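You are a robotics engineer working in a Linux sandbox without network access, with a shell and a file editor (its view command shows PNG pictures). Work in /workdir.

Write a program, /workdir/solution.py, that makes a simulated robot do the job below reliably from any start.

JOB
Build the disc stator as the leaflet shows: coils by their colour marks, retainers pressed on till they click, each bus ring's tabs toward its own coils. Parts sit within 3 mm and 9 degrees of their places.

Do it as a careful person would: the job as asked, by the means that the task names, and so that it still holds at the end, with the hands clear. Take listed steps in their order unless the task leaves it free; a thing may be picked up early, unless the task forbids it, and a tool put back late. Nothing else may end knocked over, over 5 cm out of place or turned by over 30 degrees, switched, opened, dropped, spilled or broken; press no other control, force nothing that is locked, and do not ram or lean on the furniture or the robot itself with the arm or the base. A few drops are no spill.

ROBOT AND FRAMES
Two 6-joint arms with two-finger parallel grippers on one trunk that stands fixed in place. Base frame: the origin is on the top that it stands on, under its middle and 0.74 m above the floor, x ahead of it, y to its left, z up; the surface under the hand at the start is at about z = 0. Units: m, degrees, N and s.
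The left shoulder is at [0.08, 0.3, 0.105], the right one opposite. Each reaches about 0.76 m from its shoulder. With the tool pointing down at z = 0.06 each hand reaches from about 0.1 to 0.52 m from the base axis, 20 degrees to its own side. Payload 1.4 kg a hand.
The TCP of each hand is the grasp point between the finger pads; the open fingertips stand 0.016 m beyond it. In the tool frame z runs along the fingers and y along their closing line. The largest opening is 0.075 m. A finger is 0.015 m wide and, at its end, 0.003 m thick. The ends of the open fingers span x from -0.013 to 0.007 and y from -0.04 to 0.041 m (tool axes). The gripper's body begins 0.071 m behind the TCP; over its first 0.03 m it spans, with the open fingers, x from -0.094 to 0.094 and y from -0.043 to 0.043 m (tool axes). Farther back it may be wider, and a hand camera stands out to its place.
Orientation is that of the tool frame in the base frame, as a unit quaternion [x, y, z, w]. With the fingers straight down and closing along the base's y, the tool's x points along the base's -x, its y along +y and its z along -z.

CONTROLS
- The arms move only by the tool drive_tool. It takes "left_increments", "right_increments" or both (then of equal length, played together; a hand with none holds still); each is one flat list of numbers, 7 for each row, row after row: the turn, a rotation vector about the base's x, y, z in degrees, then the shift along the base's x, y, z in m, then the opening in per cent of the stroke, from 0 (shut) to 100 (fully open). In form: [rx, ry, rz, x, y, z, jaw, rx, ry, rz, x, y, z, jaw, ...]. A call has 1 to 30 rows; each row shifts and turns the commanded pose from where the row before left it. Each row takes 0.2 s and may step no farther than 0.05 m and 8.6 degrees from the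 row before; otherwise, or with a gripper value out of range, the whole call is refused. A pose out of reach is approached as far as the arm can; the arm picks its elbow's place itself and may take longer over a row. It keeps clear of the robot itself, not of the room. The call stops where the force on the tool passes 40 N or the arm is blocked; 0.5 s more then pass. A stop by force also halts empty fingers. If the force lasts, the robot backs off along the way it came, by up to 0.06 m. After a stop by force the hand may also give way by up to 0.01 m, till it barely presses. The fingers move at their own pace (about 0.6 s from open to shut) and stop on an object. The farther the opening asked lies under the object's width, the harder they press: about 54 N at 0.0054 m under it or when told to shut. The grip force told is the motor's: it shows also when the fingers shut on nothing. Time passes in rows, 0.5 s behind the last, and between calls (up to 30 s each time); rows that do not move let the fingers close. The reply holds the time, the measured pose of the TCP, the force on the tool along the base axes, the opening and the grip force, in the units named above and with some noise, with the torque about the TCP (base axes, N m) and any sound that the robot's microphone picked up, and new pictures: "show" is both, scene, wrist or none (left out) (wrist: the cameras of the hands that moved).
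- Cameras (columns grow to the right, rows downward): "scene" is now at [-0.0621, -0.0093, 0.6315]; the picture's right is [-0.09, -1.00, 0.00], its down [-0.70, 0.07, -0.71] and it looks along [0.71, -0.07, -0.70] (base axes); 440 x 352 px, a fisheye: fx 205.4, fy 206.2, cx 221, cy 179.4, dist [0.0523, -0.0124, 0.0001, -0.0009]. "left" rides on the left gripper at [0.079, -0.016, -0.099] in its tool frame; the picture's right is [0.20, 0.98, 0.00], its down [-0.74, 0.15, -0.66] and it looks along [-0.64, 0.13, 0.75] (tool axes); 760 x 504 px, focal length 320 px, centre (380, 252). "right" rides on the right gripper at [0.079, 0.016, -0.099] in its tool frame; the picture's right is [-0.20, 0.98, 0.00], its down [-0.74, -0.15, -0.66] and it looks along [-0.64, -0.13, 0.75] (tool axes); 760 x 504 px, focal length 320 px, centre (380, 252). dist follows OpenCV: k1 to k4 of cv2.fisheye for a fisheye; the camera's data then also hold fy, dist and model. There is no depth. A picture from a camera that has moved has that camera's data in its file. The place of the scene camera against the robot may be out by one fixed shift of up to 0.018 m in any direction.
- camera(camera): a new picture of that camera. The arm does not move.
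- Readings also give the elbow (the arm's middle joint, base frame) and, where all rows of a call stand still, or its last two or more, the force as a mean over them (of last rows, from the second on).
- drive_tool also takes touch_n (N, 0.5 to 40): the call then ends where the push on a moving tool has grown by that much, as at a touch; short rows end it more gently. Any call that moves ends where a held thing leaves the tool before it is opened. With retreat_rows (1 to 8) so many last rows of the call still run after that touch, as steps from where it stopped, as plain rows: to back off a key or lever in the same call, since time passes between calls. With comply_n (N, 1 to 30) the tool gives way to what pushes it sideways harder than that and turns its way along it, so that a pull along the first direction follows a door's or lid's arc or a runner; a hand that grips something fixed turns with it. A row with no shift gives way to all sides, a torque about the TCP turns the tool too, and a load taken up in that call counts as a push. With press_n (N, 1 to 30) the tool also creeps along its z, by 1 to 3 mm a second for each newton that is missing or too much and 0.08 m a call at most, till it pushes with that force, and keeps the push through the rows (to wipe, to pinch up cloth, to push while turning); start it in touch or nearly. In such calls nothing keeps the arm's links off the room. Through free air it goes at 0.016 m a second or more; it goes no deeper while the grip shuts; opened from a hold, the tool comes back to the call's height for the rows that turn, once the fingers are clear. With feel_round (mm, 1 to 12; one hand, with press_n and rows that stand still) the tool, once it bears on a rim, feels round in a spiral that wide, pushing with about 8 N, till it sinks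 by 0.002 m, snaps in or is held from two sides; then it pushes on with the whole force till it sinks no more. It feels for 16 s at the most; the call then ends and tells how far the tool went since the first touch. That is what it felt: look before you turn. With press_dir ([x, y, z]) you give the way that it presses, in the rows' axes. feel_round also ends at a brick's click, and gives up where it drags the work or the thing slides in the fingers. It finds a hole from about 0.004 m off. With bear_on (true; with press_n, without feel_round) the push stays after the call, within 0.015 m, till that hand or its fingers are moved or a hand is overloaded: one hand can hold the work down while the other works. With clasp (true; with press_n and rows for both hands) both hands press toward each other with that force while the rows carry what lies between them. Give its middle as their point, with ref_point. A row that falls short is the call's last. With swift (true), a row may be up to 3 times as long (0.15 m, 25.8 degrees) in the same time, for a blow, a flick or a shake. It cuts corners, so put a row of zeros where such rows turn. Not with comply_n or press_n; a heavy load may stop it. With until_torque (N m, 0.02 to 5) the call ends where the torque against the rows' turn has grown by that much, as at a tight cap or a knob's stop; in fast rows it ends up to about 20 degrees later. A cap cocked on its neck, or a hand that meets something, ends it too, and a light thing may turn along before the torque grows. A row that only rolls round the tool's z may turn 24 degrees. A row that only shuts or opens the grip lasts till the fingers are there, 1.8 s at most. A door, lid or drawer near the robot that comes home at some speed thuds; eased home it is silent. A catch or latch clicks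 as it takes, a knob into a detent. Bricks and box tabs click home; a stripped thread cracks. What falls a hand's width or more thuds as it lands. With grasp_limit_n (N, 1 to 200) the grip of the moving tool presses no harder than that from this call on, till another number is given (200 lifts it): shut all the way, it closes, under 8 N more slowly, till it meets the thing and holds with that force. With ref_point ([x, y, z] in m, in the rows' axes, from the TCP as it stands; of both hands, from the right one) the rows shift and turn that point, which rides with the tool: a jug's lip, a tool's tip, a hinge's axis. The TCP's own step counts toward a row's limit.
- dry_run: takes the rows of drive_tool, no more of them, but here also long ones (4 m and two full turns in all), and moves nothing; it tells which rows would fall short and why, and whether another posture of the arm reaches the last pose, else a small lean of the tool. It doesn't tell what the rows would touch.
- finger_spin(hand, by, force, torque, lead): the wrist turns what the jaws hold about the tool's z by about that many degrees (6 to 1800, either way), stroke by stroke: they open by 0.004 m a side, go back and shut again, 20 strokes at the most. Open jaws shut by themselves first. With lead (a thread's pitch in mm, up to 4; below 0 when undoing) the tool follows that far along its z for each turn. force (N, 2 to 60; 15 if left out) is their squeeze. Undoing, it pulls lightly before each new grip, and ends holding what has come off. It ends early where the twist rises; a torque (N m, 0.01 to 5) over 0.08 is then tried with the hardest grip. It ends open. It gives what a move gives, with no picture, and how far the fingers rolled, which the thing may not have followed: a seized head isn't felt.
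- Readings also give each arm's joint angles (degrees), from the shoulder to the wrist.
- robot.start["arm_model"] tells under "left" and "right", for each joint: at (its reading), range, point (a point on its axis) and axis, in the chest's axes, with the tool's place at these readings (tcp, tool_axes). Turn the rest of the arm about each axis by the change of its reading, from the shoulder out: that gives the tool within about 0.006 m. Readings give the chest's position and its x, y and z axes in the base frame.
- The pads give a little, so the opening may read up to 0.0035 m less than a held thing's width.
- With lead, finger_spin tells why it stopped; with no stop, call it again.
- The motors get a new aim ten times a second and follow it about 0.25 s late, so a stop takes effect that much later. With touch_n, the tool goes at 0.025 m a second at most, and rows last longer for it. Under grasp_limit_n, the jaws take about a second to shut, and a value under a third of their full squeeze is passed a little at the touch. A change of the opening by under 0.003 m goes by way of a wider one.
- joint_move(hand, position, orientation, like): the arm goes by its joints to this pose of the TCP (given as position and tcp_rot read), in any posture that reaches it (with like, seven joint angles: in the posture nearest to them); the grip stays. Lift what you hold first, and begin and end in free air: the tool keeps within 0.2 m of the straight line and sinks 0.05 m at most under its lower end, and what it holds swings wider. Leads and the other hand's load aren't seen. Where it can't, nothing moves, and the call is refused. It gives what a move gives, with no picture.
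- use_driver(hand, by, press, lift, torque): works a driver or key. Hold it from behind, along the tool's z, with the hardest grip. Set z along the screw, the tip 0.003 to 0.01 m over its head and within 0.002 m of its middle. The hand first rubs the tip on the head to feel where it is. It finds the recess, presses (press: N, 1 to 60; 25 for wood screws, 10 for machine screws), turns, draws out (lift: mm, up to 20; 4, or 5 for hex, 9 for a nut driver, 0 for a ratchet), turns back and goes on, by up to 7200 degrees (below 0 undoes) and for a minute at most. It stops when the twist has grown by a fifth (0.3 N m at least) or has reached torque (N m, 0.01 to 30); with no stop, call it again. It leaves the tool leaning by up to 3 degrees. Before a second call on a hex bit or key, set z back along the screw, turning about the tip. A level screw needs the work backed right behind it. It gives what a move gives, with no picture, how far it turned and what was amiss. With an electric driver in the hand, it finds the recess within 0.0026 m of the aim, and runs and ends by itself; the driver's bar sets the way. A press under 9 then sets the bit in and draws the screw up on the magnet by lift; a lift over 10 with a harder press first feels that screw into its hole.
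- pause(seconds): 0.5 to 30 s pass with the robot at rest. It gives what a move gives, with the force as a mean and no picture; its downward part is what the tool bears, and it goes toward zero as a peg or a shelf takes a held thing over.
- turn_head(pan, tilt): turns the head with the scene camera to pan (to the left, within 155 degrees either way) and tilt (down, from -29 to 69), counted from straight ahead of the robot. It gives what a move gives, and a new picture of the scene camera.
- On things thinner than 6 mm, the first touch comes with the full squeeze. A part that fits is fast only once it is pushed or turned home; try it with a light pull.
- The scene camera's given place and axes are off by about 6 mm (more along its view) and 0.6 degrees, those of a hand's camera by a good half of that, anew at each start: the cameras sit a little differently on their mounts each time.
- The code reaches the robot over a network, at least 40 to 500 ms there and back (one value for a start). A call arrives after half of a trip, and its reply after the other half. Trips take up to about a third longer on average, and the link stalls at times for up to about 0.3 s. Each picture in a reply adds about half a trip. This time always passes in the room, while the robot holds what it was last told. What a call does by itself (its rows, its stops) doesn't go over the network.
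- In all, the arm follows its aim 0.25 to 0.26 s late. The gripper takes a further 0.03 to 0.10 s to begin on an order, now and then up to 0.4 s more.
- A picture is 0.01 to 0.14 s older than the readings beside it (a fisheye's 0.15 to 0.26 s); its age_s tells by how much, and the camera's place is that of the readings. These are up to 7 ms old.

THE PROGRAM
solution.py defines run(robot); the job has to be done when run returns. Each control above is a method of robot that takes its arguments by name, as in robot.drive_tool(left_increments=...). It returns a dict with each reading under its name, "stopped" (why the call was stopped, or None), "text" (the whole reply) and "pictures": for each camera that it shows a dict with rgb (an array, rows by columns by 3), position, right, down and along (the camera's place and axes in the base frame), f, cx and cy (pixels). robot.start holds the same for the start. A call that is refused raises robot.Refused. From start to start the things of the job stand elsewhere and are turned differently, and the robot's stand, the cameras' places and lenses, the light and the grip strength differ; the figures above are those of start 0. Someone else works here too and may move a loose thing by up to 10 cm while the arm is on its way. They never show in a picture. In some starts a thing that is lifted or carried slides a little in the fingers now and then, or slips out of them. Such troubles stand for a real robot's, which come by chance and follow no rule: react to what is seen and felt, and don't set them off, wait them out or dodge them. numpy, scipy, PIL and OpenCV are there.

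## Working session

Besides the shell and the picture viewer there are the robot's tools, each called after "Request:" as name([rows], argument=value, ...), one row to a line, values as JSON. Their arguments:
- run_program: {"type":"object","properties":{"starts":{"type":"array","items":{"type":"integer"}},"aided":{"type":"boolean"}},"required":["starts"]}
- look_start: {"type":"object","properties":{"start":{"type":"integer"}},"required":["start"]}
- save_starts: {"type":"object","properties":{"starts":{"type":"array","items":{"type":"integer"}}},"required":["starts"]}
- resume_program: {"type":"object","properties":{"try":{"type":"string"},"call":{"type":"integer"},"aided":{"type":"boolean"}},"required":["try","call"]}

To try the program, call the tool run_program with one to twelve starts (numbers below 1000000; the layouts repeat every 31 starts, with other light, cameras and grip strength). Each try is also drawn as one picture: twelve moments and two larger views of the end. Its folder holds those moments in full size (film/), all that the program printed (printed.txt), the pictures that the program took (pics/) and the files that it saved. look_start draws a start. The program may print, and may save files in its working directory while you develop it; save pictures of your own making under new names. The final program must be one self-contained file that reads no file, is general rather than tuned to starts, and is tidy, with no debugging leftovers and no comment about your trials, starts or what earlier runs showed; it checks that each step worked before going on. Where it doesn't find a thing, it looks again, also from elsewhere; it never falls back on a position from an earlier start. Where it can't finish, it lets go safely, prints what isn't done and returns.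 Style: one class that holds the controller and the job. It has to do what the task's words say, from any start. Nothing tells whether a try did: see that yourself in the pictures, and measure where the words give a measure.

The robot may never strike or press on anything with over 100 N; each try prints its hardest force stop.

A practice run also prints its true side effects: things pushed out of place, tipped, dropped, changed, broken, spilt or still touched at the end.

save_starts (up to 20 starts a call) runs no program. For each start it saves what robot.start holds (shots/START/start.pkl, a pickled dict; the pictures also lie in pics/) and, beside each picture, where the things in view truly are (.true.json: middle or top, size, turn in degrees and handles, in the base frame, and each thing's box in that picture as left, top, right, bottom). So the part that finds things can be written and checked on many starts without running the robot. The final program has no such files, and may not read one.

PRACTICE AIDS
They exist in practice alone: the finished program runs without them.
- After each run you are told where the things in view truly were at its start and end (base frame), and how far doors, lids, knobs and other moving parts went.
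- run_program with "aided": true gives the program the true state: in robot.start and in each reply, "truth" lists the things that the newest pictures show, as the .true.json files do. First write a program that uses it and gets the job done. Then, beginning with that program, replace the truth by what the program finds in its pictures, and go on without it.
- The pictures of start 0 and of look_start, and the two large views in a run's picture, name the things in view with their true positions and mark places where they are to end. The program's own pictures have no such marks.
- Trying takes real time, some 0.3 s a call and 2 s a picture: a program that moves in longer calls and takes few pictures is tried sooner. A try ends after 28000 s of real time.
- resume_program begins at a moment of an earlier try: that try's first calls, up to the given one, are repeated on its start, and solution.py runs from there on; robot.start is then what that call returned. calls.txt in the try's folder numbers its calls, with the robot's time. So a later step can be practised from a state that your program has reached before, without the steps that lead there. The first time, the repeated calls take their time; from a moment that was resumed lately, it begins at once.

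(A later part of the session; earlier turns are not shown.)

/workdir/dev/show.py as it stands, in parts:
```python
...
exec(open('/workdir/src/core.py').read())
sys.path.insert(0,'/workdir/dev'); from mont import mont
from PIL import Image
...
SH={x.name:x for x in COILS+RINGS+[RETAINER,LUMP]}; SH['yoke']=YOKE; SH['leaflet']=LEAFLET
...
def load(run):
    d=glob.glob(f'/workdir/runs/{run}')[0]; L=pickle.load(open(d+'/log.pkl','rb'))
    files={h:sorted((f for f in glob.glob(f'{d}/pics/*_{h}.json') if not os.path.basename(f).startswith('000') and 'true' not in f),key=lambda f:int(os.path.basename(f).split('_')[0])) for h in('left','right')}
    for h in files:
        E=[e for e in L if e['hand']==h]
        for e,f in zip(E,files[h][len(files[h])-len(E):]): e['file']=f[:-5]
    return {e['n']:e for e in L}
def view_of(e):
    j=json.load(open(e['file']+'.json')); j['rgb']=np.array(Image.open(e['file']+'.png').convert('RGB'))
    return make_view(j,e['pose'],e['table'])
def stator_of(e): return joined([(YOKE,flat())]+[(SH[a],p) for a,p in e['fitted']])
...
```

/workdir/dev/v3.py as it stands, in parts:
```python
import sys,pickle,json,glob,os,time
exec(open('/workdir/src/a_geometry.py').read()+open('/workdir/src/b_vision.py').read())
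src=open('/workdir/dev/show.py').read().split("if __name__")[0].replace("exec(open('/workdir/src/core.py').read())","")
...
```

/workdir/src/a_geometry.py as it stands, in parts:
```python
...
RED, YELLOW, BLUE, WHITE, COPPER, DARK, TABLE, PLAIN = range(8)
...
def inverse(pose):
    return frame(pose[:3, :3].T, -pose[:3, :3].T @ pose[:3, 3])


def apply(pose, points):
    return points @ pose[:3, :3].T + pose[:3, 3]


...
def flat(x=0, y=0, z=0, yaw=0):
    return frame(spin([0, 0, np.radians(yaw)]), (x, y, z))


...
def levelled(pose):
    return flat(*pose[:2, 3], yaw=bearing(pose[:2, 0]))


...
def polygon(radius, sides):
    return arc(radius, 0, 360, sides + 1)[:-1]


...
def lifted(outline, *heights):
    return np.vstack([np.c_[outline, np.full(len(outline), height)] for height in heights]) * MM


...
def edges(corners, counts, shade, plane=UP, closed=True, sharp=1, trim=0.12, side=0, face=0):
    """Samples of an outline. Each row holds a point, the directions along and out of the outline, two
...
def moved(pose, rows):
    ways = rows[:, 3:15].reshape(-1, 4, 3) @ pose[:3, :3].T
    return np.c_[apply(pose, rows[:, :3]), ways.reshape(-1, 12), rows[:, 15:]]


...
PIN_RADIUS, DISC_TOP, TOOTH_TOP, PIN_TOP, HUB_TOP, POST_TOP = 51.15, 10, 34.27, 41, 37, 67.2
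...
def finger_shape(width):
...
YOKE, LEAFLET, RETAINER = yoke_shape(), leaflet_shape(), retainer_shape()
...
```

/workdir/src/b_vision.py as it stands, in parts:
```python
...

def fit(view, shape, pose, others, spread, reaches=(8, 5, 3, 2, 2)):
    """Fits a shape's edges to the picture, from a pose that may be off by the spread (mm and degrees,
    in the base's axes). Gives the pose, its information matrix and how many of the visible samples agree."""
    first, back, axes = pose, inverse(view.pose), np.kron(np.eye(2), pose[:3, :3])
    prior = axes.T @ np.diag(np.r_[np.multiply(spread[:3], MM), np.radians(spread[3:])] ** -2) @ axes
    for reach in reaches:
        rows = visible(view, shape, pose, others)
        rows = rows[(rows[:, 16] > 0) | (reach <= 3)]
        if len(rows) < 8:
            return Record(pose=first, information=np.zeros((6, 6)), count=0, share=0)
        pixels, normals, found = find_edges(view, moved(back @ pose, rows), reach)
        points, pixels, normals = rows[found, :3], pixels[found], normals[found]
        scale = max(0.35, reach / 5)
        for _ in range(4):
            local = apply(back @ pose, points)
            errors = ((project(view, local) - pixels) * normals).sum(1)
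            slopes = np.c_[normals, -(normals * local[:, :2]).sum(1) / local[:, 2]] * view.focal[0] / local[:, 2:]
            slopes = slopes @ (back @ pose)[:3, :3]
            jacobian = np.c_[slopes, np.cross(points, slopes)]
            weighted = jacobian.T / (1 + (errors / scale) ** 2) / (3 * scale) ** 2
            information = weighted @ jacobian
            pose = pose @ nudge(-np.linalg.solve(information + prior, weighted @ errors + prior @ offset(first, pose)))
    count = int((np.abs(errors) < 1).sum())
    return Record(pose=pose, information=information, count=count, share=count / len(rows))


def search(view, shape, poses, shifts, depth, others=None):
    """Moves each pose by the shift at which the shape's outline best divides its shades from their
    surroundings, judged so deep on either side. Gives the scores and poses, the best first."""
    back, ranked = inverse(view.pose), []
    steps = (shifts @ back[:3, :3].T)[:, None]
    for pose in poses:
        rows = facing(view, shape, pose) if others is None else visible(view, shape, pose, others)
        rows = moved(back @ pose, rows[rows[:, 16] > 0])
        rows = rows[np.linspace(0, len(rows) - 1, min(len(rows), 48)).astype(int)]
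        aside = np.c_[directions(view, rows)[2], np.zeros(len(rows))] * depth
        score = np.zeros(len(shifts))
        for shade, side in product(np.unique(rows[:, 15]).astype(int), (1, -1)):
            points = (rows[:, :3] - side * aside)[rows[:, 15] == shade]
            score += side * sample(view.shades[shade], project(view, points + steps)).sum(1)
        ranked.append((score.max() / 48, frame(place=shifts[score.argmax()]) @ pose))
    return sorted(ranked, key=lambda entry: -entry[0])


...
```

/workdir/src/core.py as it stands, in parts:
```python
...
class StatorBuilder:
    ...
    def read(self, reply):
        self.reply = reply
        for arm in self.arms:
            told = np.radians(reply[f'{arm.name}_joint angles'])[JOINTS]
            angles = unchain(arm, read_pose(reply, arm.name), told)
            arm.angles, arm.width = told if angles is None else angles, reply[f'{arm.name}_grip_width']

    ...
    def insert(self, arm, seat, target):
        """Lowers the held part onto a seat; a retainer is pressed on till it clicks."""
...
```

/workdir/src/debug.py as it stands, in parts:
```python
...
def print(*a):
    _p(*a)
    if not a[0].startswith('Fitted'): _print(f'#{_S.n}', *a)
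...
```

View /workdir/view/a.png

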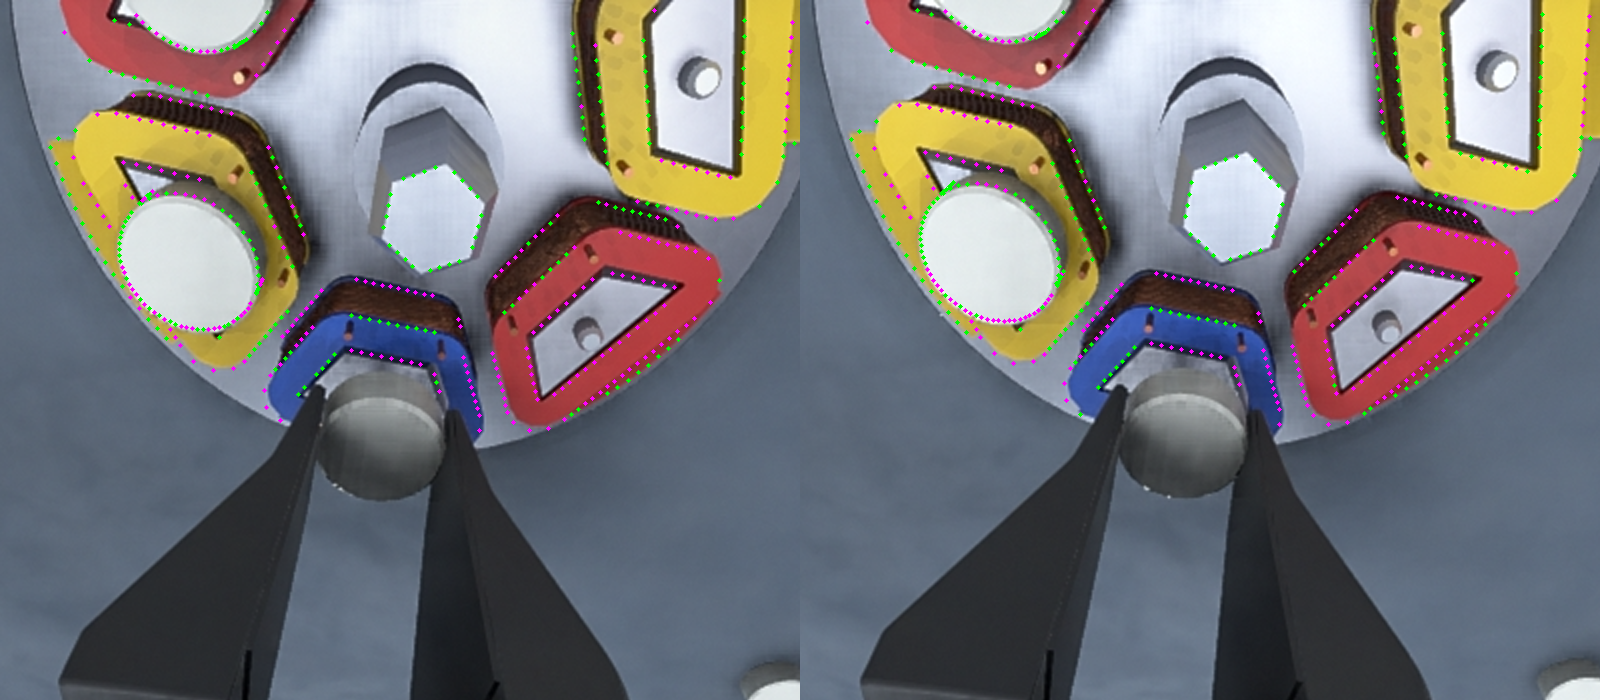

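```bash
cd /workdir; cat > dev/t_comp2.py <<'E'
import sys; sys.path.insert(0,'/workdir/dev')
from show import *
import inspect
src=open('/workdir/src/b_vision.py').read()
a=src.index('def fit('); b=src.index('def search(')
exec(src[a:b].replace('def fit(','def fit2(').replace('np.abs(errors) < 1)','np.abs(errors) < reach/2)').replace('(reach <= 3)','(reach <= 4)'))
rim=polygon(90,90)
extra=[edges(lifted(rim,DISC_TOP),1,PLAIN,sharp=0,side=-1),edges(lifted(rim,0),1,PLAIN,sharp=0,side=1)]
pins=[moved(flat(yaw=60*k),edges(lifted(polygon(2.1,10)+(PIN_RADIUS,0),PIN_TOP),1,PLAIN,sharp=0)) for k in range(6)]
for run in sys.argv[1:]:
  L=load(run)
  for n,e in list(L.items())[::3]:
    if len(e['fitted'])<5 or not e['held'] or not any(a=='yoke' for a,*_ in e['log']): continue
    v=view_of(e); F=[(finger_shape(e['width']),e['tool'])]
    hp=[q for a,p,q,s,c in e['log'] if a==e['held'][0]]
    F.append((SH[e['held'][0]],hp[0] if hp else e['tool']@e['held'][1]))
    S=stator_of(e); s0,_,y=max([(s,i,q) for i,(a,p,q,s,c) in enumerate(e['log']) if a=='yoke'])
    sp=(4,4,3,.8,.8,1.5); y0=levelled(y)
    R=Record(edges=np.vstack([YOKE.edges]+extra+pins),bodies=S.bodies)
    R0=Record(edges=YOKE.edges,bodies=S.bodies)
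    ref=fit(v,R,y,F,sp,(3,3,2,2)); P=inverse(ref.pose)@F[1][1]; P=P[:3,3]
    d=lambda q:(apply(q,P)-apply(ref.pose,P))*1e3
    r0=fit(v,R0,y,F,sp,(3,3,2,2)); f3=fit2(v,S,y0,F,sp,(8,5,3,3)); f4=fit2(v,S,y0,F,sp,(8,5,4,4))
    bad=fit2(v,S,flat(0.012,0.01)@y0@flat(yaw=15),F,sp,(8,5,4,4))
    print(n,len(e['fitted']),'ref %.2f %d'%(ref.share,ref.count),'| bare %.2f %d'%(r0.share,r0.count),d(r0.pose),'| log %.2f'%s0,d(y),'| f3 %.2f'%f3.share,d(f3.pose),'| f4 %.2f'%f4.share,d(f4.pose),'bad %.2f'%bad.share)
E
python3 dev/t_comp2.py 017_start12 017_start2
```

```text
180 5 ref 0.88 179 | bare 0.99 124 [ 0.   -0.03 -0.08] | log 0.85 [-0.31  0.27 -0.81] | f3 0.91 [ 0.07 -0.1  -0.79] | f4 0.93 [ 0.07 -0.11 -0.82] bad 0.10
201 6 ref 0.89 195 | bare 0.99 137 [-0.02  0.01 -0.01] | log 0.74 [ 0.34  0.58 -0.49] | f3 0.84 [ 0.42 -0.22 -0.24] | f4 0.90 [ 0.45 -0.19 -0.23] bad 0.10
217 7 ref 0.90 206 | bare 0.99 154 [ 0.05  0.07 -0.04] | log 0.71 [ 0.64 -0.06 -0.22] | f3 0.85 [ 0.88  0.15 -0.24] | f4 0.93 [ 0.89  0.15 -0.18] bad 0.17
223 7 ref 0.91 197 | bare 0.97 144 [ 0.02  0.1  -0.02] | log 0.74 [ 0.91  0.48 -0.67] | f3 0.84 [ 0.68  0.09 -0.28] | f4 0.92 [ 0.75  0.12 -0.23] bad 0.12
229 7 ref 0.89 196 | bare 0.98 147 [ 0.01  0.04 -0.03] | log 0.74 [ 0.81  0.37 -0.81] | f3 0.82 [ 0.72  0.02 -0.27] | f4 0.91 [ 0.73  0.03 -0.24] bad 0.11
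259 8 ref 0.79 80 | bare 0.98 42 [ 0.26 -0.37  0.15] | log 0.64 [ 0.27 -0.28 -0.19] | f3 0.74 [ 0.24 -0.42 -0.57] | f4 0.82 [ 0.26 -0.39 -0.5 ] bad 0.15
284 8 ref 0.85 99 | bare 1.00 56 [ 0.06 -0.12  0.25] | log 0.59 [-0.09 -0.02 -0.11] | f3 0.76 [ 0.23 -0.41 -0.4 ] | f4 0.82 [ 0.23 -0.38 -0.49] bad 0.18
327 8 ref 0.86 101 | bare 1.00 59 [ 0.1  -0.18  0.25] | log 0.64 [ 0.22 -0.24 -0.31] | f3 0.76 [ 0.23 -0.43 -0.36] | f4 0.79 [ 0.23 -0.41 -0.35] bad 0.13
351 8 ref 0.82 99 | bare 1.00 63 [0.02 0.06 0.2 ] | log 0.65 [ 0.2  -0.07 -0.42] | f3 0.78 [ 0.22 -0.27 -0.53] | f4 0.79 [ 0.23 -0.25 -0.45] bad 0.16
357 8 ref 0.86 95 | bare 1.00 57 [0.04 0.01 0.16] | log 0.65 [ 0.2   0.06 -0.35] | f3 0.77 [ 0.2  -0.13 -0.51] | f4 0.79 [ 0.19 -0.11 -0.49] bad 0.12
373 9 ref 0.81 96 | bare 1.00 59 [-0.06 -0.01  0.13] | log 0.68 [ 0.57 -0.39 -0.96] | f3 0.80 [ 0.19  0.06 -0.33] | f4 0.83 [ 0.21  0.07 -0.31] bad 0.11
379 9 ref 0.72 73 | bare 0.96 44 [-0.13 -0.12  0.01] | log 0.71 [ 0.32 -0.38 -0.79] | f3 0.84 [ 0.27  0.04 -0.1 ] | f4 0.84 [ 0.3   0.05 -0.21] bad 0.09
397 10 ref 0.91 189 | bare 0.98 150 [ 0.01 -0.08 -0.  ] | log 0.69 [ 0.13 -0.28 -0.22] | f3 0.81 [ 0.12 -0.33 -0.11] | f4 0.91 [ 0.12 -0.4  -0.17] bad 0.14
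403 10 ref 0.89 186 | bare 0.95 146 [ 0.01 -0.07  0.01] | log 0.69 [ 0.13 -0.27 -0.2 ] | f3 0.79 [ 0.13 -0.34 -0.1 ] | f4 0.88 [ 0.16 -0.4  -0.17] bad 0.16
425 11 ref 0.79 31 | bare 0.90 27 [-0.47 -0.26  0.23] | log 0.67 [ 0.07 -0.75  0.32] | f3 0.77 [-0.13 -0.35  0.16] | f4 0.85 [-0.13 -0.33  0.11] bad 0.18
431 11 ref 0.79 30 | bare 0.87 26 [-0.12 -0.18  0.23] | log 0.65 [ 0.19 -0.56  0.36] | f3 0.75 [ 0.02 -0.21  0.04] | f4 0.85 [ 0.04 -0.21 -0.03] bad 0.20
437 11 ref 0.79 30 | bare 0.87 26 [-0.36 -0.19  0.23] | log 0.65 [ 0.17 -0.73  0.31] | f3 0.76 [ 0.01 -0.33  0.18] | f4 0.86 [ 0.   -0.31  0.12] bad 0.19
238 5 ref 0.82 124 | bare 1.00 83 [ 0.03 -0.03 -0.08] | log 0.74 [ 0.44  0.17 -1.13] | f3 0.83 [ 0.56  0.   -1.67] | f4 0.87 [ 0.55  0.01 -1.65] bad 0.10
317 6 ref 0.84 198 | bare 0.94 146 [ 0.03 -0.02 -0.03] | log 0.66 [ 0.4   0.4  -0.84] | f3 0.81 [ 0.36  0.14 -0.75] | f4 0.90 [ 0.41  0.15 -0.9 ] bad 0.13
334 7 ref 0.88 186 | bare 0.97 142 [-0.01  0.   -0.14] | log 0.72 [-0.02 -0.13 -0.69] | f3 0.86 [ 0.17  0.14 -0.54] | f4 0.86 [ 0.1   0.15 -0.47] bad 0.14
340 7 ref 0.85 186 | bare 0.94 140 [ 0.   -0.04 -0.09] | log 0.74 [ 0.12 -0.18 -0.74] | f3 0.85 [ 0.28  0.09 -0.58] | f4 0.85 [ 0.24  0.1  -0.53] bad 0.16
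378 9 ref 0.92 184 | bare 0.98 142 [-0.01 -0.02 -0.07] | log 0.76 [0.19 0.14 0.01] | f3 0.87 [-0.07  0.38 -0.26] | f4 0.90 [-0.01  0.38 -0.28] bad 0.15
402 10 ref 0.89 164 | bare 1.00 132 [ 0.08  0.07 -0.01] | log 0.66 [ 0.27 -0.31 -0.58] | f3 0.76 [ 0.19  0.05 -0.09] | f4 0.82 [ 0.24  0.06 -0.1 ] bad 0.12
425 11 ref 0.76 58 | bare 1.00 50 [-0.05  0.16  0.52] | log 0.65 [0.06 0.05 0.03] | f3 0.82 [0.01 0.38 0.3 ] | f4 0.85 [0.01 0.37 0.25] bad 0.08
431 11 ref 0.73 57 | bare 1.00 53 [0.   0.04 0.11] | log 0.63 [ 0.17 -0.04 -0.35] | f3 0.79 [ 0.08  0.31 -0.07] | f4 0.85 [ 0.09  0.29 -0.14] bad 0.08
447 12 ref 0.72 81 | bare 1.00 77 [ 0.01 -0.06  0.09] | log 0.79 [ 0.09  0.43 -0.22] | f3 0.87 [-0.17  0.24 -0.08] | f4 0.91 [-0.2   0.27 -0.1 ] bad 0.11
453 12 ref 0.84 111 | bare 0.96 94 [-0.   -0.06  0.09] | log 0.71 [ 0.17 -0.13 -0.12] | f3 0.84 [ 0.02 -0.15 -0.09] | f4 0.90 [ 0.01 -0.14 -0.11] bad 0.21
468 13 ref 0.75 81 | bare 1.00 72 [ 0.01 -0.01  0.01] | log 0.75 [ 0.1  -0.03 -0.  ] | f3 0.89 [-0.06  0.13 -0.07] | f4 0.91 [-0.05  0.12 -0.08] bad 0.11
500 14 ref 0.92 135 | bare 0.97 111 [-0.04 -0.12 -0.27] | log 0.66 [0.01 0.08 0.22] | f3 0.81 [-0.23  0.09 -0.06] | f4 0.84 [-0.26  0.04  0.02] bad 0.12
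537 14 ref 0.78 115 | bare 1.00 103 [0.08 0.06 0.19] | log 0.70 [ 0.69 -0.25 -0.22] | f3 0.79 [ 0.48 -0.02 -0.02] | f4 0.81 [ 0.48 -0.04 -0.06] bad 0.11
```

```bash
cd /workdir; sed -n 158,206p runs/017_start12/dbg.txt | cut -c1-220; ls runs/017_start12; cat runs/017_start12/printed.txt | tail -30 | cut -c1-200
```

```text
     #184 yoke [325.3 128.6   0.5  89.9   0.2] 0.84 410 ERR [-0.38  0.3   1.09  0.08  0.23 -0.23]  cpu 0.0
  #187 CHECK True 0.93 92 [-0.25  0.35  0.7  -1.11  0.23 -0.27]
Fitted a blue coil.
#187 t=355.1 choose left retainer [173.5  63.7   6.8  -1.2   0.5] pitch 0 w 0.028 cost 1.0 cpu 2.5
  #189 refind [174.6  63.    8.8  -0.9   1. ] tool [173.1  63.7  60.9  88.8 179.8] cpu 0.2
  #192 refind [174.8  62.7   7.4  -0.7   1.4] tool [176.6  67.1  26.   89.  178.7] cpu 0.2
  #194 refind [173.5  62.7   8.5  -1.    1.6] tool [175.4  63.6  21.4  88.8 178.7] cpu 0.2
  #197 held [ 0.07 -0.38  0.13 -0.08 -0.23  0.02] 0.93 66 w 0.0266 
#197 insert left seat [  25.6   44.3   40.2 -120.     0. ] held [ -0.1   0.6  12.4  89.6 179.7]
  #199 held [ 0.02 -0.12 -0.28  0.1  -0.21  0.  ] 0.90 63 w 0.0266 
     #199 yoke [327.1 129.6  -0.2  89.8   0.1] 0.72 427 ERR [-1.2  -3.95 20.46 -0.38 -0.32  1.22]  cpu 0.1
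  #201 held [-0.01 -0.09 -0.15 -0.04 -0.13  0.  ] 0.99 69 w 0.0266 
     #201 yoke [327.1 129.7  -0.3  89.9   0.1] 0.74 407 ERR [ 0.52  0.36  9.12 -0.04  0.29  0.01]  cpu 0.0
  #202 {'touch_n': 6} F [-1.0, 0.0, 2.0] z 0.0509 w 0.0266 stopped in row 7 (left hand): TOUCH
  #203 held [-0.    0.02  0.01 -0.11 -0.11  0.  ] 0.94 66 w 0.0266 
     #203 yoke [327.1 130.   -0.2  90.    0. ] 0.75 406 ERR [ 0.31 -0.65  1.01 -0.6   0.22  0.21]  cpu 0.0
  #204 {'touch_n': 12} F [-1.5, 0.2, 3.9] z 0.0506 w 0.0266 heard: snap | stopped in row 4 (left hand): TOUCH
  #207 CHECK True 0.93 99 [ 0.07  0.25  2.33  0.25  0.06 -0.03]
Fitted a retainer.
#207 t=386.8 choose left retainer [304.  -70.8   1.    2.4   0.6] pitch -0 w 0.028 cost 1.0 cpu 2.3
    #209 notice cpu 0.6 -retainer[460.3 105.5   2.4   4.8   0.3]
  #209 refind [305.  -72.6   8.9   2.3   0.3] tool [ 301.3  -70.7   61.5 -148.   179.9] cpu 0.7
  #212 refind [305.9 -71.4   8.8   2.8   0.5] tool [ 304.   -73.2   23.2 -147.5  179.9] cpu 0.2
  #215 held [ 0.13  0.27  0.04  0.06 -0.    0.  ] 0.97 68 w 0.0266 
#215 insert left seat [ 51.2   0.   40.2 135.    0. ] held [  -2.1   -1.5   13.7 -150.3  179.6]
  #217 held [ 0.02  0.11 -0.04  0.2   0.06 -0.  ] 0.94 66 w 0.0266 
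     #217 yoke [326.5 129.5  -0.4  90.1   0.5] 0.71 350 ERR [-1.39  0.29 21.3   0.31  0.    0.24]  cpu 0.0
  #219 held [ 0.06 -0.05 -0.12 -0.01  0.06 -0.  ] 0.91 64 w 0.0266 
     #219 yoke [326.2 128.8  -0.5  89.8   0.8] 0.73 336 ERR [-0.67 -0.08  9.96 -0.12  0.82  0.18]  cpu 0.0
  #220 {'touch_n': 6} F [0.1, 0.1, -0.6] z 0.0555 w 0.0266 stopped in row 5 (left hand): TOUCH
  #221 held [ 0.05 -0.   -0.06 -0.01  0.02 -0.  ] 0.97 68 w 0.0266 
     #221 yoke [326.6 129.9  -0.4  90.    0.7] 0.71 322 ERR [ 0.73  0.16  4.69 -0.19  0.51  0.04]  cpu 0.0
  #223 held [-0.05 -0.01 -0.02 -0.01  0.08 -0.  ] 0.92 65 w 0.0266 
     #223 yoke [326.7 130.   -0.2  90.    0.7] 0.74 360 ERR [ 0.46 -0.01 13.6  -0.18  0.61  0.06]  cpu 0.1
  #225 held [0.03 0.07 0.   0.1  0.02 0.  ] 0.91 64 w 0.0266 
     #225 yoke [326.6 129.7  -0.4  89.9   0.8] 0.73 342 ERR [-0.05 -0.47 11.93  0.09  0.51  0.2 ]  cpu 0.0
  #226 {'touch_n': 6} F [0.2, -0.7, 3.1] z 0.057 w 0.0266 stopped in row 5 (left hand): TOUCH
  #227 held [ 0.04 -0.02 -0.08 -0.07 -0.02 -0.  ] 0.94 66 w 0.0266 
     #227 yoke [326.4 129.6  -0.4  90.    0.8] 0.72 322 ERR [-1.34 -0.02  6.42  0.2   0.53  0.16]  cpu 0.0
  #229 held [-0.02  0.1   0.02  0.17 -0.02  0.  ] 0.94 66 w 0.0266 
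     #229 yoke [326.3 128.9  -0.1  89.9   0.7] 0.74 346 ERR [-1.49  0.7  12.52  0.25  0.39  0.13]  cpu 0.0
  #231 held [ 0.03 -0.01 -0.04  0.06  0.01  0.  ] 0.93 65 w 0.0266 
     #231 yoke [326.2 128.9  -0.5  89.9   0.8] 0.73 340 ERR [-0.44 -1.44 11.41 -0.14  0.18  0.17]  cpu 0.0
  #233 held [ 0.01 -0.02 -0.01  0.01  0.    0.  ] 0.94 66 w 0.0266 
     #233 yoke [325.7 128.6  -0.6  89.8   0.7] 0.72 339 ERR [-0.16  0.01 10.94  0.23  0.03 -0.16]  cpu 0.0
  #234 {'touch_n': 6} F [-1.1, 0.2, -0.8] z 0.0506 w 0.0266 heard: snap | stopped in row 7 (left hand): TOUCH
  #237 CHECK True 0.97 103 [ 0.09  0.47  0.63 -0.23  0.49 -0.1 ]
Fitted a retainer.
survey
calls.txt
dbg.txt
film
film.png
log.pkl
pics
printed.txt
solution.py
#469 Planning afresh for a red bus ring: no hand can grip it where it lies.
#471 Planning afresh for a red bus ring: no hand can grip it where it lies.
#473 Planning afresh for a red bus ring: no hand can grip it where it lies.
#475 Planning afresh for a red bus ring: no hand can grip it where it lies.
#477 Planning afresh for a red bus ring: no hand can grip it where it lies.
#479 Planning afresh for a red bus ring: no hand can grip it where it lies.
#481 Planning afresh for a red bus ring: no hand can grip it where it lies.
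#483 Planning afresh for a red bus ring: no hand can grip it where it lies.
#485 Planning afresh for a red bus ring: no hand can grip it where it lies.
#487 Planning afresh for a red bus ring: no hand can grip it where it lies.
#489 Planning afresh for a red bus ring: no hand can grip it where it lies.
#491 Planning afresh for a red bus ring: no hand can grip it where it lies.
#493 Planning afresh for a red bus ring: no hand can grip it where it lies.
#495 Planning afresh for a red bus ring: no hand can grip it where it lies.
#497 Planning afresh for a red bus ring: no hand can grip it where it lies.
#499 Planning afresh for a red bus ring: no hand can grip it where it lies.
#501 Planning afresh for a red bus ring: no hand can grip it where it lies.
#503 Planning afresh for a red bus ring: no hand can grip it where it lies.
#505 Planning afresh for a red bus ring: no hand can grip it where it lies.
#507 Planning afresh for a red bus ring: no hand can grip it where it lies.
#509 Planning afresh for a red bus ring: no hand can grip it where it lies.
#511 Planning afresh for a red bus ring: no hand can grip it where it lies.
#513 Planning afresh for a red bus ring: no hand can grip it where it lies.
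#515 Planning afresh for a red bus ring: no hand can grip it where it lies.
#517 Planning afresh for a red bus ring: no hand can grip it where it lies.
#519 Planning afresh for a red bus ring: no hand can grip it where it lies.
#521 Planning afresh for a red bus ring: no hand can grip it where it lies.
#521 Stopped: a red bus ring could not be fitted.
#522 Not fitted: red bus ring, yellow bus ring, blue bus ring
#522 cpu 86 real 1367
```

```bash
cd /workdir; grep -h -B4 -A2 "snap" runs/017_start*/dbg.txt | grep -E "snap|CHECK|ERR|touch_n': (6|12|20)" | cut -c1-170 | head -120
```

```text
     #201 yoke [327.1 129.7  -0.3  89.9   0.1] 0.74 407 ERR [ 0.52  0.36  9.12 -0.04  0.29  0.01]  cpu 0.0
  #202 {'touch_n': 6} F [-1.0, 0.0, 2.0] z 0.0509 w 0.0266 stopped in row 7 (left hand): TOUCH
     #203 yoke [327.1 130.   -0.2  90.    0. ] 0.75 406 ERR [ 0.31 -0.65  1.01 -0.6   0.22  0.21]  cpu 0.0
  #204 {'touch_n': 12} F [-1.5, 0.2, 3.9] z 0.0506 w 0.0266 heard: snap | stopped in row 4 (left hand): TOUCH
  #207 CHECK True 0.93 99 [ 0.07  0.25  2.33  0.25  0.06 -0.03]
     #231 yoke [326.2 128.9  -0.5  89.9   0.8] 0.73 340 ERR [-0.44 -1.44 11.41 -0.14  0.18  0.17]  cpu 0.0
     #233 yoke [325.7 128.6  -0.6  89.8   0.7] 0.72 339 ERR [-0.16  0.01 10.94  0.23  0.03 -0.16]  cpu 0.0
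  #234 {'touch_n': 6} F [-1.1, 0.2, -0.8] z 0.0506 w 0.0266 heard: snap | stopped in row 7 (left hand): TOUCH
  #237 CHECK True 0.97 103 [ 0.09  0.47  0.63 -0.23  0.49 -0.1 ]
     #355 yoke [327.2 128.5   1.2  90.2   0.5] 0.65 320 ERR [-0.14  0.79  7.92 -0.03  0.12 -0.22]  cpu 0.3
     #357 yoke [327.5 129.2   1.   90.4   0.5] 0.64 311 ERR [ 0.71 -0.28 11.19 -0.15 -0.35 -0.42]  cpu 0.3
  #358 {'touch_n': 6} F [-0.2, -0.4, 0.4] z 0.0507 w 0.0269 heard: snap | stopped in row 7 (left hand): TOUCH
  #361 CHECK True 0.80 82 [ 0.12 -0.35  1.28  0.45 -1.04  0.05]
  #378 {'touch_n': 6} F [-0.6, 0.8, 0.0] z 0.0523 w 0.0266 stopped in row 7 (left hand): TOUCH
     #379 yoke [324.8 128.3   0.6  89.9   1. ] 0.71 316 ERR [-0.1  -0.41  0.05 -0.31 -0.31 -0.04]  cpu 0.0
  #380 {'touch_n': 12} F [-1.3, -0.2, 0.4] z 0.0519 w 0.0266 stopped in row 4 (left hand): TOUCH
  #381 {'touch_n': 20} F [-2.1, 1.1, 0.7] z 0.0515 w 0.0267 heard: snap | stopped in row 6 (left hand): TOUCH
  #384 CHECK True 0.97 95 [-0.34  0.17  1.35 -0.35 -1.38  0.15]
     #405 yoke [323.6 130.2   0.6  89.1   0.3] 0.71 385 ERR [-0.35 -1.55  6.41 -0.29  0.35 -0.11]  cpu 0.1
     #407 yoke [323.3 129.9   0.5  89.1   0.3] 0.70 400 ERR [ 0.34  0.25  9.76  0.17 -0.15  0.02]  cpu 0.1
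  #408 {'touch_n': 6} F [-0.8, -0.6, -2.6] z 0.0563 w 0.0267 heard: snap | stopped in row 7 (right hand): TOUCH
  #411 CHECK True 0.96 102 [-0.25 -0.11  0.03 -0.17 -0.26  0.01]
     #435 yoke [324.8 130.3   2.1  88.1   0.6] 0.67 294 ERR [ 1.11 -3.16  6.56 -0.77 -0.38 -0.05]  cpu 0.0
     #437 yoke [324.4 130.4   2.1  88.2   0.5] 0.65 283 ERR [ 0.57  0.24  8.67 -0.03  0.01 -0.07]  cpu 0.0
  #438 {'touch_n': 6} F [-3.0, -1.8, -2.9] z 0.0569 w 0.027 heard: snap | stopped in row 9 (right hand): TOUCH
  #441 CHECK True 0.99 70 [-0.17  0.28 -0.63  0.16 -0.22 -0.02]
     #225 yoke [311.8 280.1  -1.   90.4   0.3] 0.73 304 ERR [ 0.95 -2.29 22.84 -0.19 -0.51 -0.07]  cpu 0.0
     #227 yoke [311.1 278.9  -0.6  90.2   0.5] 0.75 301 ERR [-0.5  -0.36  9.02 -0.27 -0.52  0.25]  cpu 0.0
  #228 {'touch_n': 6} F [-0.2, 0.5, 0.1] z 0.0592 w 0.0265 heard: snap | stopped in row 6 (left hand): TOUCH
  #231 CHECK True 0.97 98 [ 0.01  0.43  1.01  0.44 -0.51 -0.07]
     #243 yoke [309.8 282.4  -0.1  90.7   0.4] 0.86 386 ERR [-0.98  1.18  8.39  0.33  0.18  0.07]  cpu 0.0
     #245 yoke [310.  282.2  -0.1  90.6   0.4] 0.86 397 ERR [-0.02 -0.6  10.38 -0.09 -0.14  0.09]  cpu 0.0
  #246 {'touch_n': 6} F [-2.0, 0.1, -1.6] z 0.0548 w 0.0265 heard: snap | stopped in row 7 (left hand): TOUCH
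  #249 CHECK True 0.98 102 [ 0.08  0.01  0.18 -0.03  0.6   0.16]
     #261 yoke [310.  280.6  -0.1  90.6   0.3] 0.77 361 ERR [ 0.55 -0.85  9.33  0.04 -0.16  0.2 ]  cpu 0.1
     #263 yoke [309.8 280.5  -0.2  90.5   0.3] 0.79 366 ERR [ 0.01 -0.46  9.58  0.   -0.2   0.26]  cpu 0.1
  #264 {'touch_n': 6} F [1.4, 0.7, 1.1] z 0.0579 w 0.0268 heard: snap | stopped in row 7 (left hand): TOUCH
  #267 CHECK True 0.88 92 [ 0.03 -0.18  0.09  0.17  0.71  0.13]
     #281 yoke [310.7 282.9   0.7  91.    0.1] 0.72 331 ERR [-0.15 -0.91 10.5  -0.14 -0.32 -0.57]  cpu 0.0
     #283 yoke [310.7 283.4   0.9  91.    0.1] 0.71 323 ERR [ 0.27 -0.54  9.63  0.14  0.32 -0.36]  cpu 0.0
  #284 {'touch_n': 6} F [-1.0, 1.0, 0.3] z 0.0558 w 0.0266 heard: snap | stopped in row 7 (left hand): TOUCH
  #287 CHECK True 0.95 95 [ 0.09 -0.31  0.33 -0.04 -0.52 -0.07]
     #301 yoke [310.5 280.4   0.2  90.2   0.4] 0.77 363 ERR [ 1.05 -0.45  9.62  0.02 -0.08  0.27]  cpu 0.0
     #303 yoke [310.5 280.6   0.4  90.2   0.3] 0.74 352 ERR [-0.26  0.29  8.8   0.17  0.04  0.05]  cpu 0.0
  #304 {'touch_n': 6} F [-2.3, 0.6, -2.7] z 0.0554 w 0.0266 heard: snap | stopped in row 6 (left hand): TOUCH
  #307 CHECK True 0.96 94 [-0.35 -0.09  0.41 -0.09 -0.49  0.21]
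     #321 yoke [310.2 282.    0.8  90.4   0.3] 0.70 481 ERR [-0.71 -0.1   8.94 -0.19  0.24 -0.09]  cpu 0.1
     #323 yoke [310.4 281.9   0.8  90.4   0.3] 0.69 471 ERR [ 0.29  0.03  9.67  0.04 -0.04 -0.12]  cpu 0.1
  #324 {'touch_n': 6} F [-2.1, 0.0, -2.2] z 0.0525 w 0.027 heard: snap | stopped in row 7 (left hand): TOUCH
  #327 CHECK True 0.77 78 [-0.49  0.45  0.47  0.04  0.03 -0.02]
     #212 yoke [318.5  83.   -0.6  89.9   0. ] 0.82 411 ERR [-2.2   0.44 19.44 -0.35  0.08  1.02]  cpu 0.1
     #214 yoke [318.   82.7  -1.2  89.9   0.2] 0.82 394 ERR [ 0.6  -0.08 11.28  0.02 -0.26  0.01]  cpu 0.0
  #215 {'touch_n': 6} F [-1.2, -1.4, 0.5] z 0.0561 w 0.0271 heard: snap | stopped in row 8 (right hand): TOUCH
  #218 CHECK True 0.97 102 [ 0.39 -0.04  1.15  0.34  0.15 -0.07]
     #253 yoke [318.   84.7  -0.6  90.4   0.4] 0.73 314 ERR [ 0.56  0.02 10.39 -0.23 -0.11  0.05]  cpu 0.1
  #254 {'touch_n': 6} F [-0.2, 0.4, -0.2] z 0.0572 w 0.0267 stopped in row 5 (left hand): TOUCH
     #255 yoke [318.5  85.6  -0.3  90.6   0.4] 0.73 310 ERR [-0.07 -1.08  4.29 -0.5  -0.07 -0.09]  cpu 0.0
  #256 {'touch_n': 12} F [-3.3, 1.6, 0.1] z 0.0524 w 0.0267 heard: snap | stopped in row 6 (left hand): TOUCH
  #259 CHECK True 1.00 105 [-0.23  0.73  0.96 -0.23 -0.   -0.07]
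     #271 yoke [317.3  84.5  -0.7  90.8   0.5] 0.74 367 ERR [-0.44 -0.6  10.13  0.32  0.19  0.03]  cpu 0.0
     #273 yoke [317.6  84.6  -0.6  90.8   0.6] 0.76 387 ERR [-0.25  0.05  9.92  0.16 -0.08  0.18]  cpu 0.0
  #274 {'touch_n': 6} F [-2.2, 1.7, -2.3] z 0.0538 w 0.0265 heard: snap | stopped in row 7 (left hand): TOUCH
  #277 CHECK True 0.97 102 [ 0.06  0.02 -0.17 -0.13  0.78 -0.19]
     #290 yoke [317.1  83.1  -0.5  90.    0.5] 0.72 419 ERR [ 0.94  1.78 22.62 -0.03 -0.59  0.34]  cpu 0.1
     #292 yoke [316.8  83.    0.   89.8   0.4] 0.71 372 ERR [ 0.21 -0.32  7.38 -0.3   0.59  0.35]  cpu 0.1
  #293 {'touch_n': 6} F [-2.4, -3.0, -2.7] z 0.0567 w 0.0267 heard: snap | stopped in row 6 (right hand): TOUCH
  #296 CHECK True 0.97 102 [ 0.2  -0.34  0.53  0.36  0.23 -0.01]
     #320 yoke [318.   80.8  -1.   89.5   0.6] 0.70 349 ERR [ 0.13  1.    7.97 -0.06  0.16 -0.03]  cpu 0.1
     #322 yoke [317.9  80.5  -1.3  89.6   0.7] 0.70 349 ERR [ 0.18 -0.02 11.09 -0.12  0.14 -0.17]  cpu 0.1
  #323 {'touch_n': 6} F [-2.3, -2.3, -2.7] z 0.0579 w 0.0267 heard: snap | stopped in row 7 (right hand): TOUCH
  #326 CHECK True 0.96 95 [-0.25 -0.23  0.74 -0.16 -1.41  0.01]
     #359 yoke [318.6  84.6  -0.   90.8   0.5] 0.67 371 ERR [-0.77 -0.69 10.16 -0.25  0.05 -0.22]  cpu 0.1
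     #361 yoke [318.8  84.7   0.   90.8   0.4] 0.66 357 ERR [ 0.28  0.27  8.61 -0.08 -0.04 -0.37]  cpu 0.1
  #362 {'touch_n': 6} F [-1.3, 0.5, 0.0] z 0.0512 w 0.0271 heard: snap | stopped in row 7 (left hand): TOUCH
  #365 CHECK True 0.90 94 [-0.37  0.17  0.71 -0.29 -0.52  0.39]
     #315 yoke [330.2  80.6  -1.1  89.    0.1] 0.67 334 ERR [-0.82 -0.32 22.96 -0.11 -0.24  0.53]  cpu 0.0
     #317 yoke [330.2  80.4  -1.   89.1   0.2] 0.66 294 ERR [-0.63 -0.12  9.29  0.1  -0.12 -0.02]  cpu 0.0
  #318 {'touch_n': 6} F [-1.2, 0.8, -1.0] z 0.0538 w 0.0269 heard: snap | stopped in row 7 (left hand): TOUCH
  #321 CHECK True 0.96 101 [ 0.2   0.57  1.69 -0.    0.4   0.04]
     #342 yoke [330.3  79.6  -0.1  90.1   0.4] 0.72 333 ERR [-0.35  1.14  8.59  0.01 -0.03 -0.05]  cpu 0.1
     #344 yoke [330.5  79.3   0.2  90.1   0.5] 0.75 360 ERR [ 0.29  0.94 10.35 -0.11 -0.15  0.29]  cpu 0.0
  #345 {'touch_n': 6} F [-0.3, -2.7, -1.9] z 0.0558 w 0.0271 heard: snap | stopped in row 6 (right hand): TOUCH
  #348 CHECK True 0.98 104 [ 0.2  -0.1   1.15 -0.41  0.08 -0.17]
     #358 yoke [329.9  80.6   0.2  90.3   0.2] 0.82 427 ERR [-1.75 -2.19 20.12 -0.37  0.27  0.05]  cpu 0.1
     #360 yoke [330.   80.3   0.2  90.3   0.2] 0.84 419 ERR [ 0.15  0.65  9.86  0.17 -0.11  0.21]  cpu 0.1
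  #361 {'touch_n': 6} F [-0.4, -1.7, -1.1] z 0.0558 w 0.0268 heard: snap | stopped in row 6 (right hand): TOUCH
  #364 CHECK True 0.89 94 [ 0.11  0.1   0.08  0.13  0.36 -0.23]
     #378 yoke [331.7  78.5   0.8  89.9   0.5] 0.76 369 ERR [-0.71 -1.61  5.41 -0.34 -0.38  0.21]  cpu 0.1
     #380 yoke [331.7  78.7   0.5  89.9   0.5] 0.79 401 ERR [-0.55 -0.09 10.23 -0.01 -0.1   0.17]  cpu 0.1
  #381 {'touch_n': 6} F [-1.6, -2.3, -0.6] z 0.056 w 0.0267 heard: snap | stopped in row 8 (right hand): TOUCH
  #384 CHECK True 0.95 101 [ 0.52  0.19  0.44  0.51  0.91 -0.12]
     #404 yoke [329.7  79.8  -0.3  89.2   0.6] 0.67 365 ERR [-0.94 -0.13 11.46  0.05  0.26 -0.1 ]  cpu 0.1
     #406 yoke [329.7  79.9  -0.4  89.2   0.6] 0.68 365 ERR [-0.43 -0.3   9.35  0.05  0.38 -0.16]  cpu 0.1
  #407 {'touch_n': 6} F [-2.2, 1.4, -0.1] z 0.0488 w 0.0268 heard: snap | stopped in row 7 (left hand): TOUCH
  #410 CHECK True 0.84 89 [ 0.23  0.29  1.09 -0.34 -0.01 -0.01]
     #431 yoke [331.4  78.2  -0.6  90.    0.1] 0.63 375 ERR [-0.67 -0.85  9.71 -0.11 -0.15  0.38]  cpu 0.4
     #433 yoke [331.5  78.3  -0.8  90.    0.2] 0.65 380 ERR [-0.42  0.33 10.23  0.21 -0.03  0.11]  cpu 0.3
  #434 {'touch_n': 6} F [-2.2, -1.0, -2.7] z 0.054 w 0.0269 heard: snap | stopped in row 7 (right hand): TOUCH
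  #437 CHECK True 0.97 99 [-0.2   0.02  0.57 -0.47 -1.18  0.23]
```

```bash
cd /workdir; python3 dev/show.py 017_start12 90 201p 203p 207p 379p 384p 227p; sed -n 310,335p runs/017_start12/dbg.txt | cut -c1-200; python3 -c "
import json
for t in json.load(open('shots/12/pics/000_scene.true.json'))['things']: print(t['name'],t['centre'],t['size'],t['yaw'])"
```

```text
201p [('retainer', 0.99, 69), ('yoke', 0.74, 407)]
203p [('retainer', 0.94, 66), ('yoke', 0.75, 406)]
207p [('yoke', 0.71, 431), ('retainer', 0.93, 99)]
379p [('retainer', 0.99, 69), ('yoke', 0.71, 316)]
384p [('yoke', 0.64, 315), ('retainer', 0.97, 95)]
227p [('retainer', 0.94, 66), ('yoke', 0.72, 322)]
  #358 {'touch_n': 6} F [-0.2, -0.4, 0.4] z 0.0507 w 0.0269 heard: snap | stopped in row 7 (left hand): TOUCH
     #361 yoke [327.5 129.2   1.   90.4   0.5] 0.60 318  NOT SEEN cpu 0.4
  #361 CHECK True 0.80 82 [ 0.12 -0.35  1.28  0.45 -1.04  0.05]
Fitted a retainer.
#361 t=692.4 choose left retainer [389.7 -36.3   4.5  -0.4   0.6] pitch 0 w 0.028 cost 1.4 cpu 1.2
    #363 notice cpu 0.2 -blue bus ring[ 246.  -225.9    3.   160.2    0.2]
  #363 refind [392.  -34.8   8.9  -0.2   0.9] tool [392.5 -35.4  65.2  29.9 179.7] cpu 0.3
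  #366 refind [390.7 -34.8   8.2  -0.3   0.9] tool [394.9 -35.3  25.5  29.8 179.1] cpu 0.2
  #368 refind [389.2 -36.5   7.9  -0.2   0.7] tool [391.5 -34.1  20.7  29.6 179.1] cpu 0.2
  #371 held [-0.49 -0.43  0.35 -0.18 -0.09  0.  ] 0.97 67 w 0.0266 
#371 insert left seat [-25.6 -44.3  40.2  30.    0. ] held [  2.6   1.7  12.8  29.7 179.8]
  #373 held [-0.03 -0.07  0.01 -0.28  0.11  0.  ] 0.99 69 w 0.0266 
     #373 yoke [326.2 129.5   0.3  90.2   0.8] 0.68 329 ERR [ 2.78 -0.9  21.89 -0.97  1.01  0.31]  cpu 0.0
  #375 held [-0.04  0.01 -0.14 -0.02 -0.01 -0.  ] 0.97 67 w 0.0266 
     #375 yoke [325.4 128.6   0.5  90.    1. ] 0.71 321 ERR [-0.01 -2.08  9.96 -0.38  0.02  0.33]  cpu 0.0
  #377 held [-0.   -0.08 -0.08 -0.1  -0.06 -0.01] 0.94 66 w 0.0266 
     #377 yoke [324.8 127.8   0.3  89.9   1. ] 0.70 321 ERR [-0.18 -0.77 10.47 -0.24 -0.28 -0.03]  cpu 0.0
  #378 {'touch_n': 6} F [-0.6, 0.8, 0.0] z 0.0523 w 0.0266 stopped in row 7 (left hand): TOUCH
  #379 held [-0.04 -0.02 -0.   -0.18  0.1  -0.01] 0.99 69 w 0.0266 
     #379 yoke [324.8 128.3   0.6  89.9   1. ] 0.71 316 ERR [-0.1  -0.41  0.05 -0.31 -0.31 -0.04]  cpu 0.0
  #380 {'touch_n': 12} F [-1.3, -0.2, 0.4] z 0.0519 w 0.0266 stopped in row 4 (left hand): TOUCH
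  #381 {'touch_n': 20} F [-2.1, 1.1, 0.7] z 0.0515 w 0.0267 heard: snap | stopped in row 6 (left hand): TOUCH
     #384 yoke [324.8 128.3   0.6  89.9   1. ] 0.60 294  NOT SEEN cpu 0.3
  #384 CHECK True 0.97 95 [-0.34  0.17  1.35 -0.35 -1.38  0.15]
Fitted a retainer.
#384 t=731.2 choose right retainer [ 271.3 -151.9    7.9    0.2    1. ] pitch 11 w 0.028 cost 3.5 cpu 0.9
red coil [0.154, 0.195, 0.016] [0.033, 0.057, 0.031] 20.0
yellow coil [0.342, 0.285, 0.016] [0.033, 0.057, 0.031] 85.0
blue coil [0.334, 0.519, 0.016] [0.033, 0.057, 0.031] -140.0
blue coil [0.449, 0.322, 0.016] [0.033, 0.057, 0.031] 0.0
red coil [0.385, 0.414, 0.016] [0.033, 0.057, 0.031] 145.0
yellow coil [0.446, 0.502, 0.016] [0.033, 0.057, 0.031] 6.0
red bus ring [0.616, -0.147, 0.004] [0.066, 0.044, 0.008] 116.0
yellow bus ring [0.436, -0.247, 0.004] [0.066, 0.044, 0.008] -173.0
blue bus ring [0.245, -0.223, 0.004] [0.066, 0.044, 0.008] -18.0
coil retainer [0.169, 0.066, 0.006] [0.028, 0.028, 0.012] 67.0
coil retainer [0.264, -0.147, 0.006] [0.028, 0.028, 0.012] -153.0
coil retainer [0.455, 0.108, 0.006] [0.028, 0.028, 0.012] -43.0
coil retainer [0.299, -0.068, 0.006] [0.028, 0.028, 0.012] 88.0
coil retainer [0.383, -0.033, 0.006] [0.028, 0.028, 0.012] 49.0
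coil retainer [0.438, -0.147, 0.006] [0.028, 0.028, 0.012] 5.0
stator yoke [0.32, 0.13, 0.034] [0.18, 0.18, 0.067] -90.0
```

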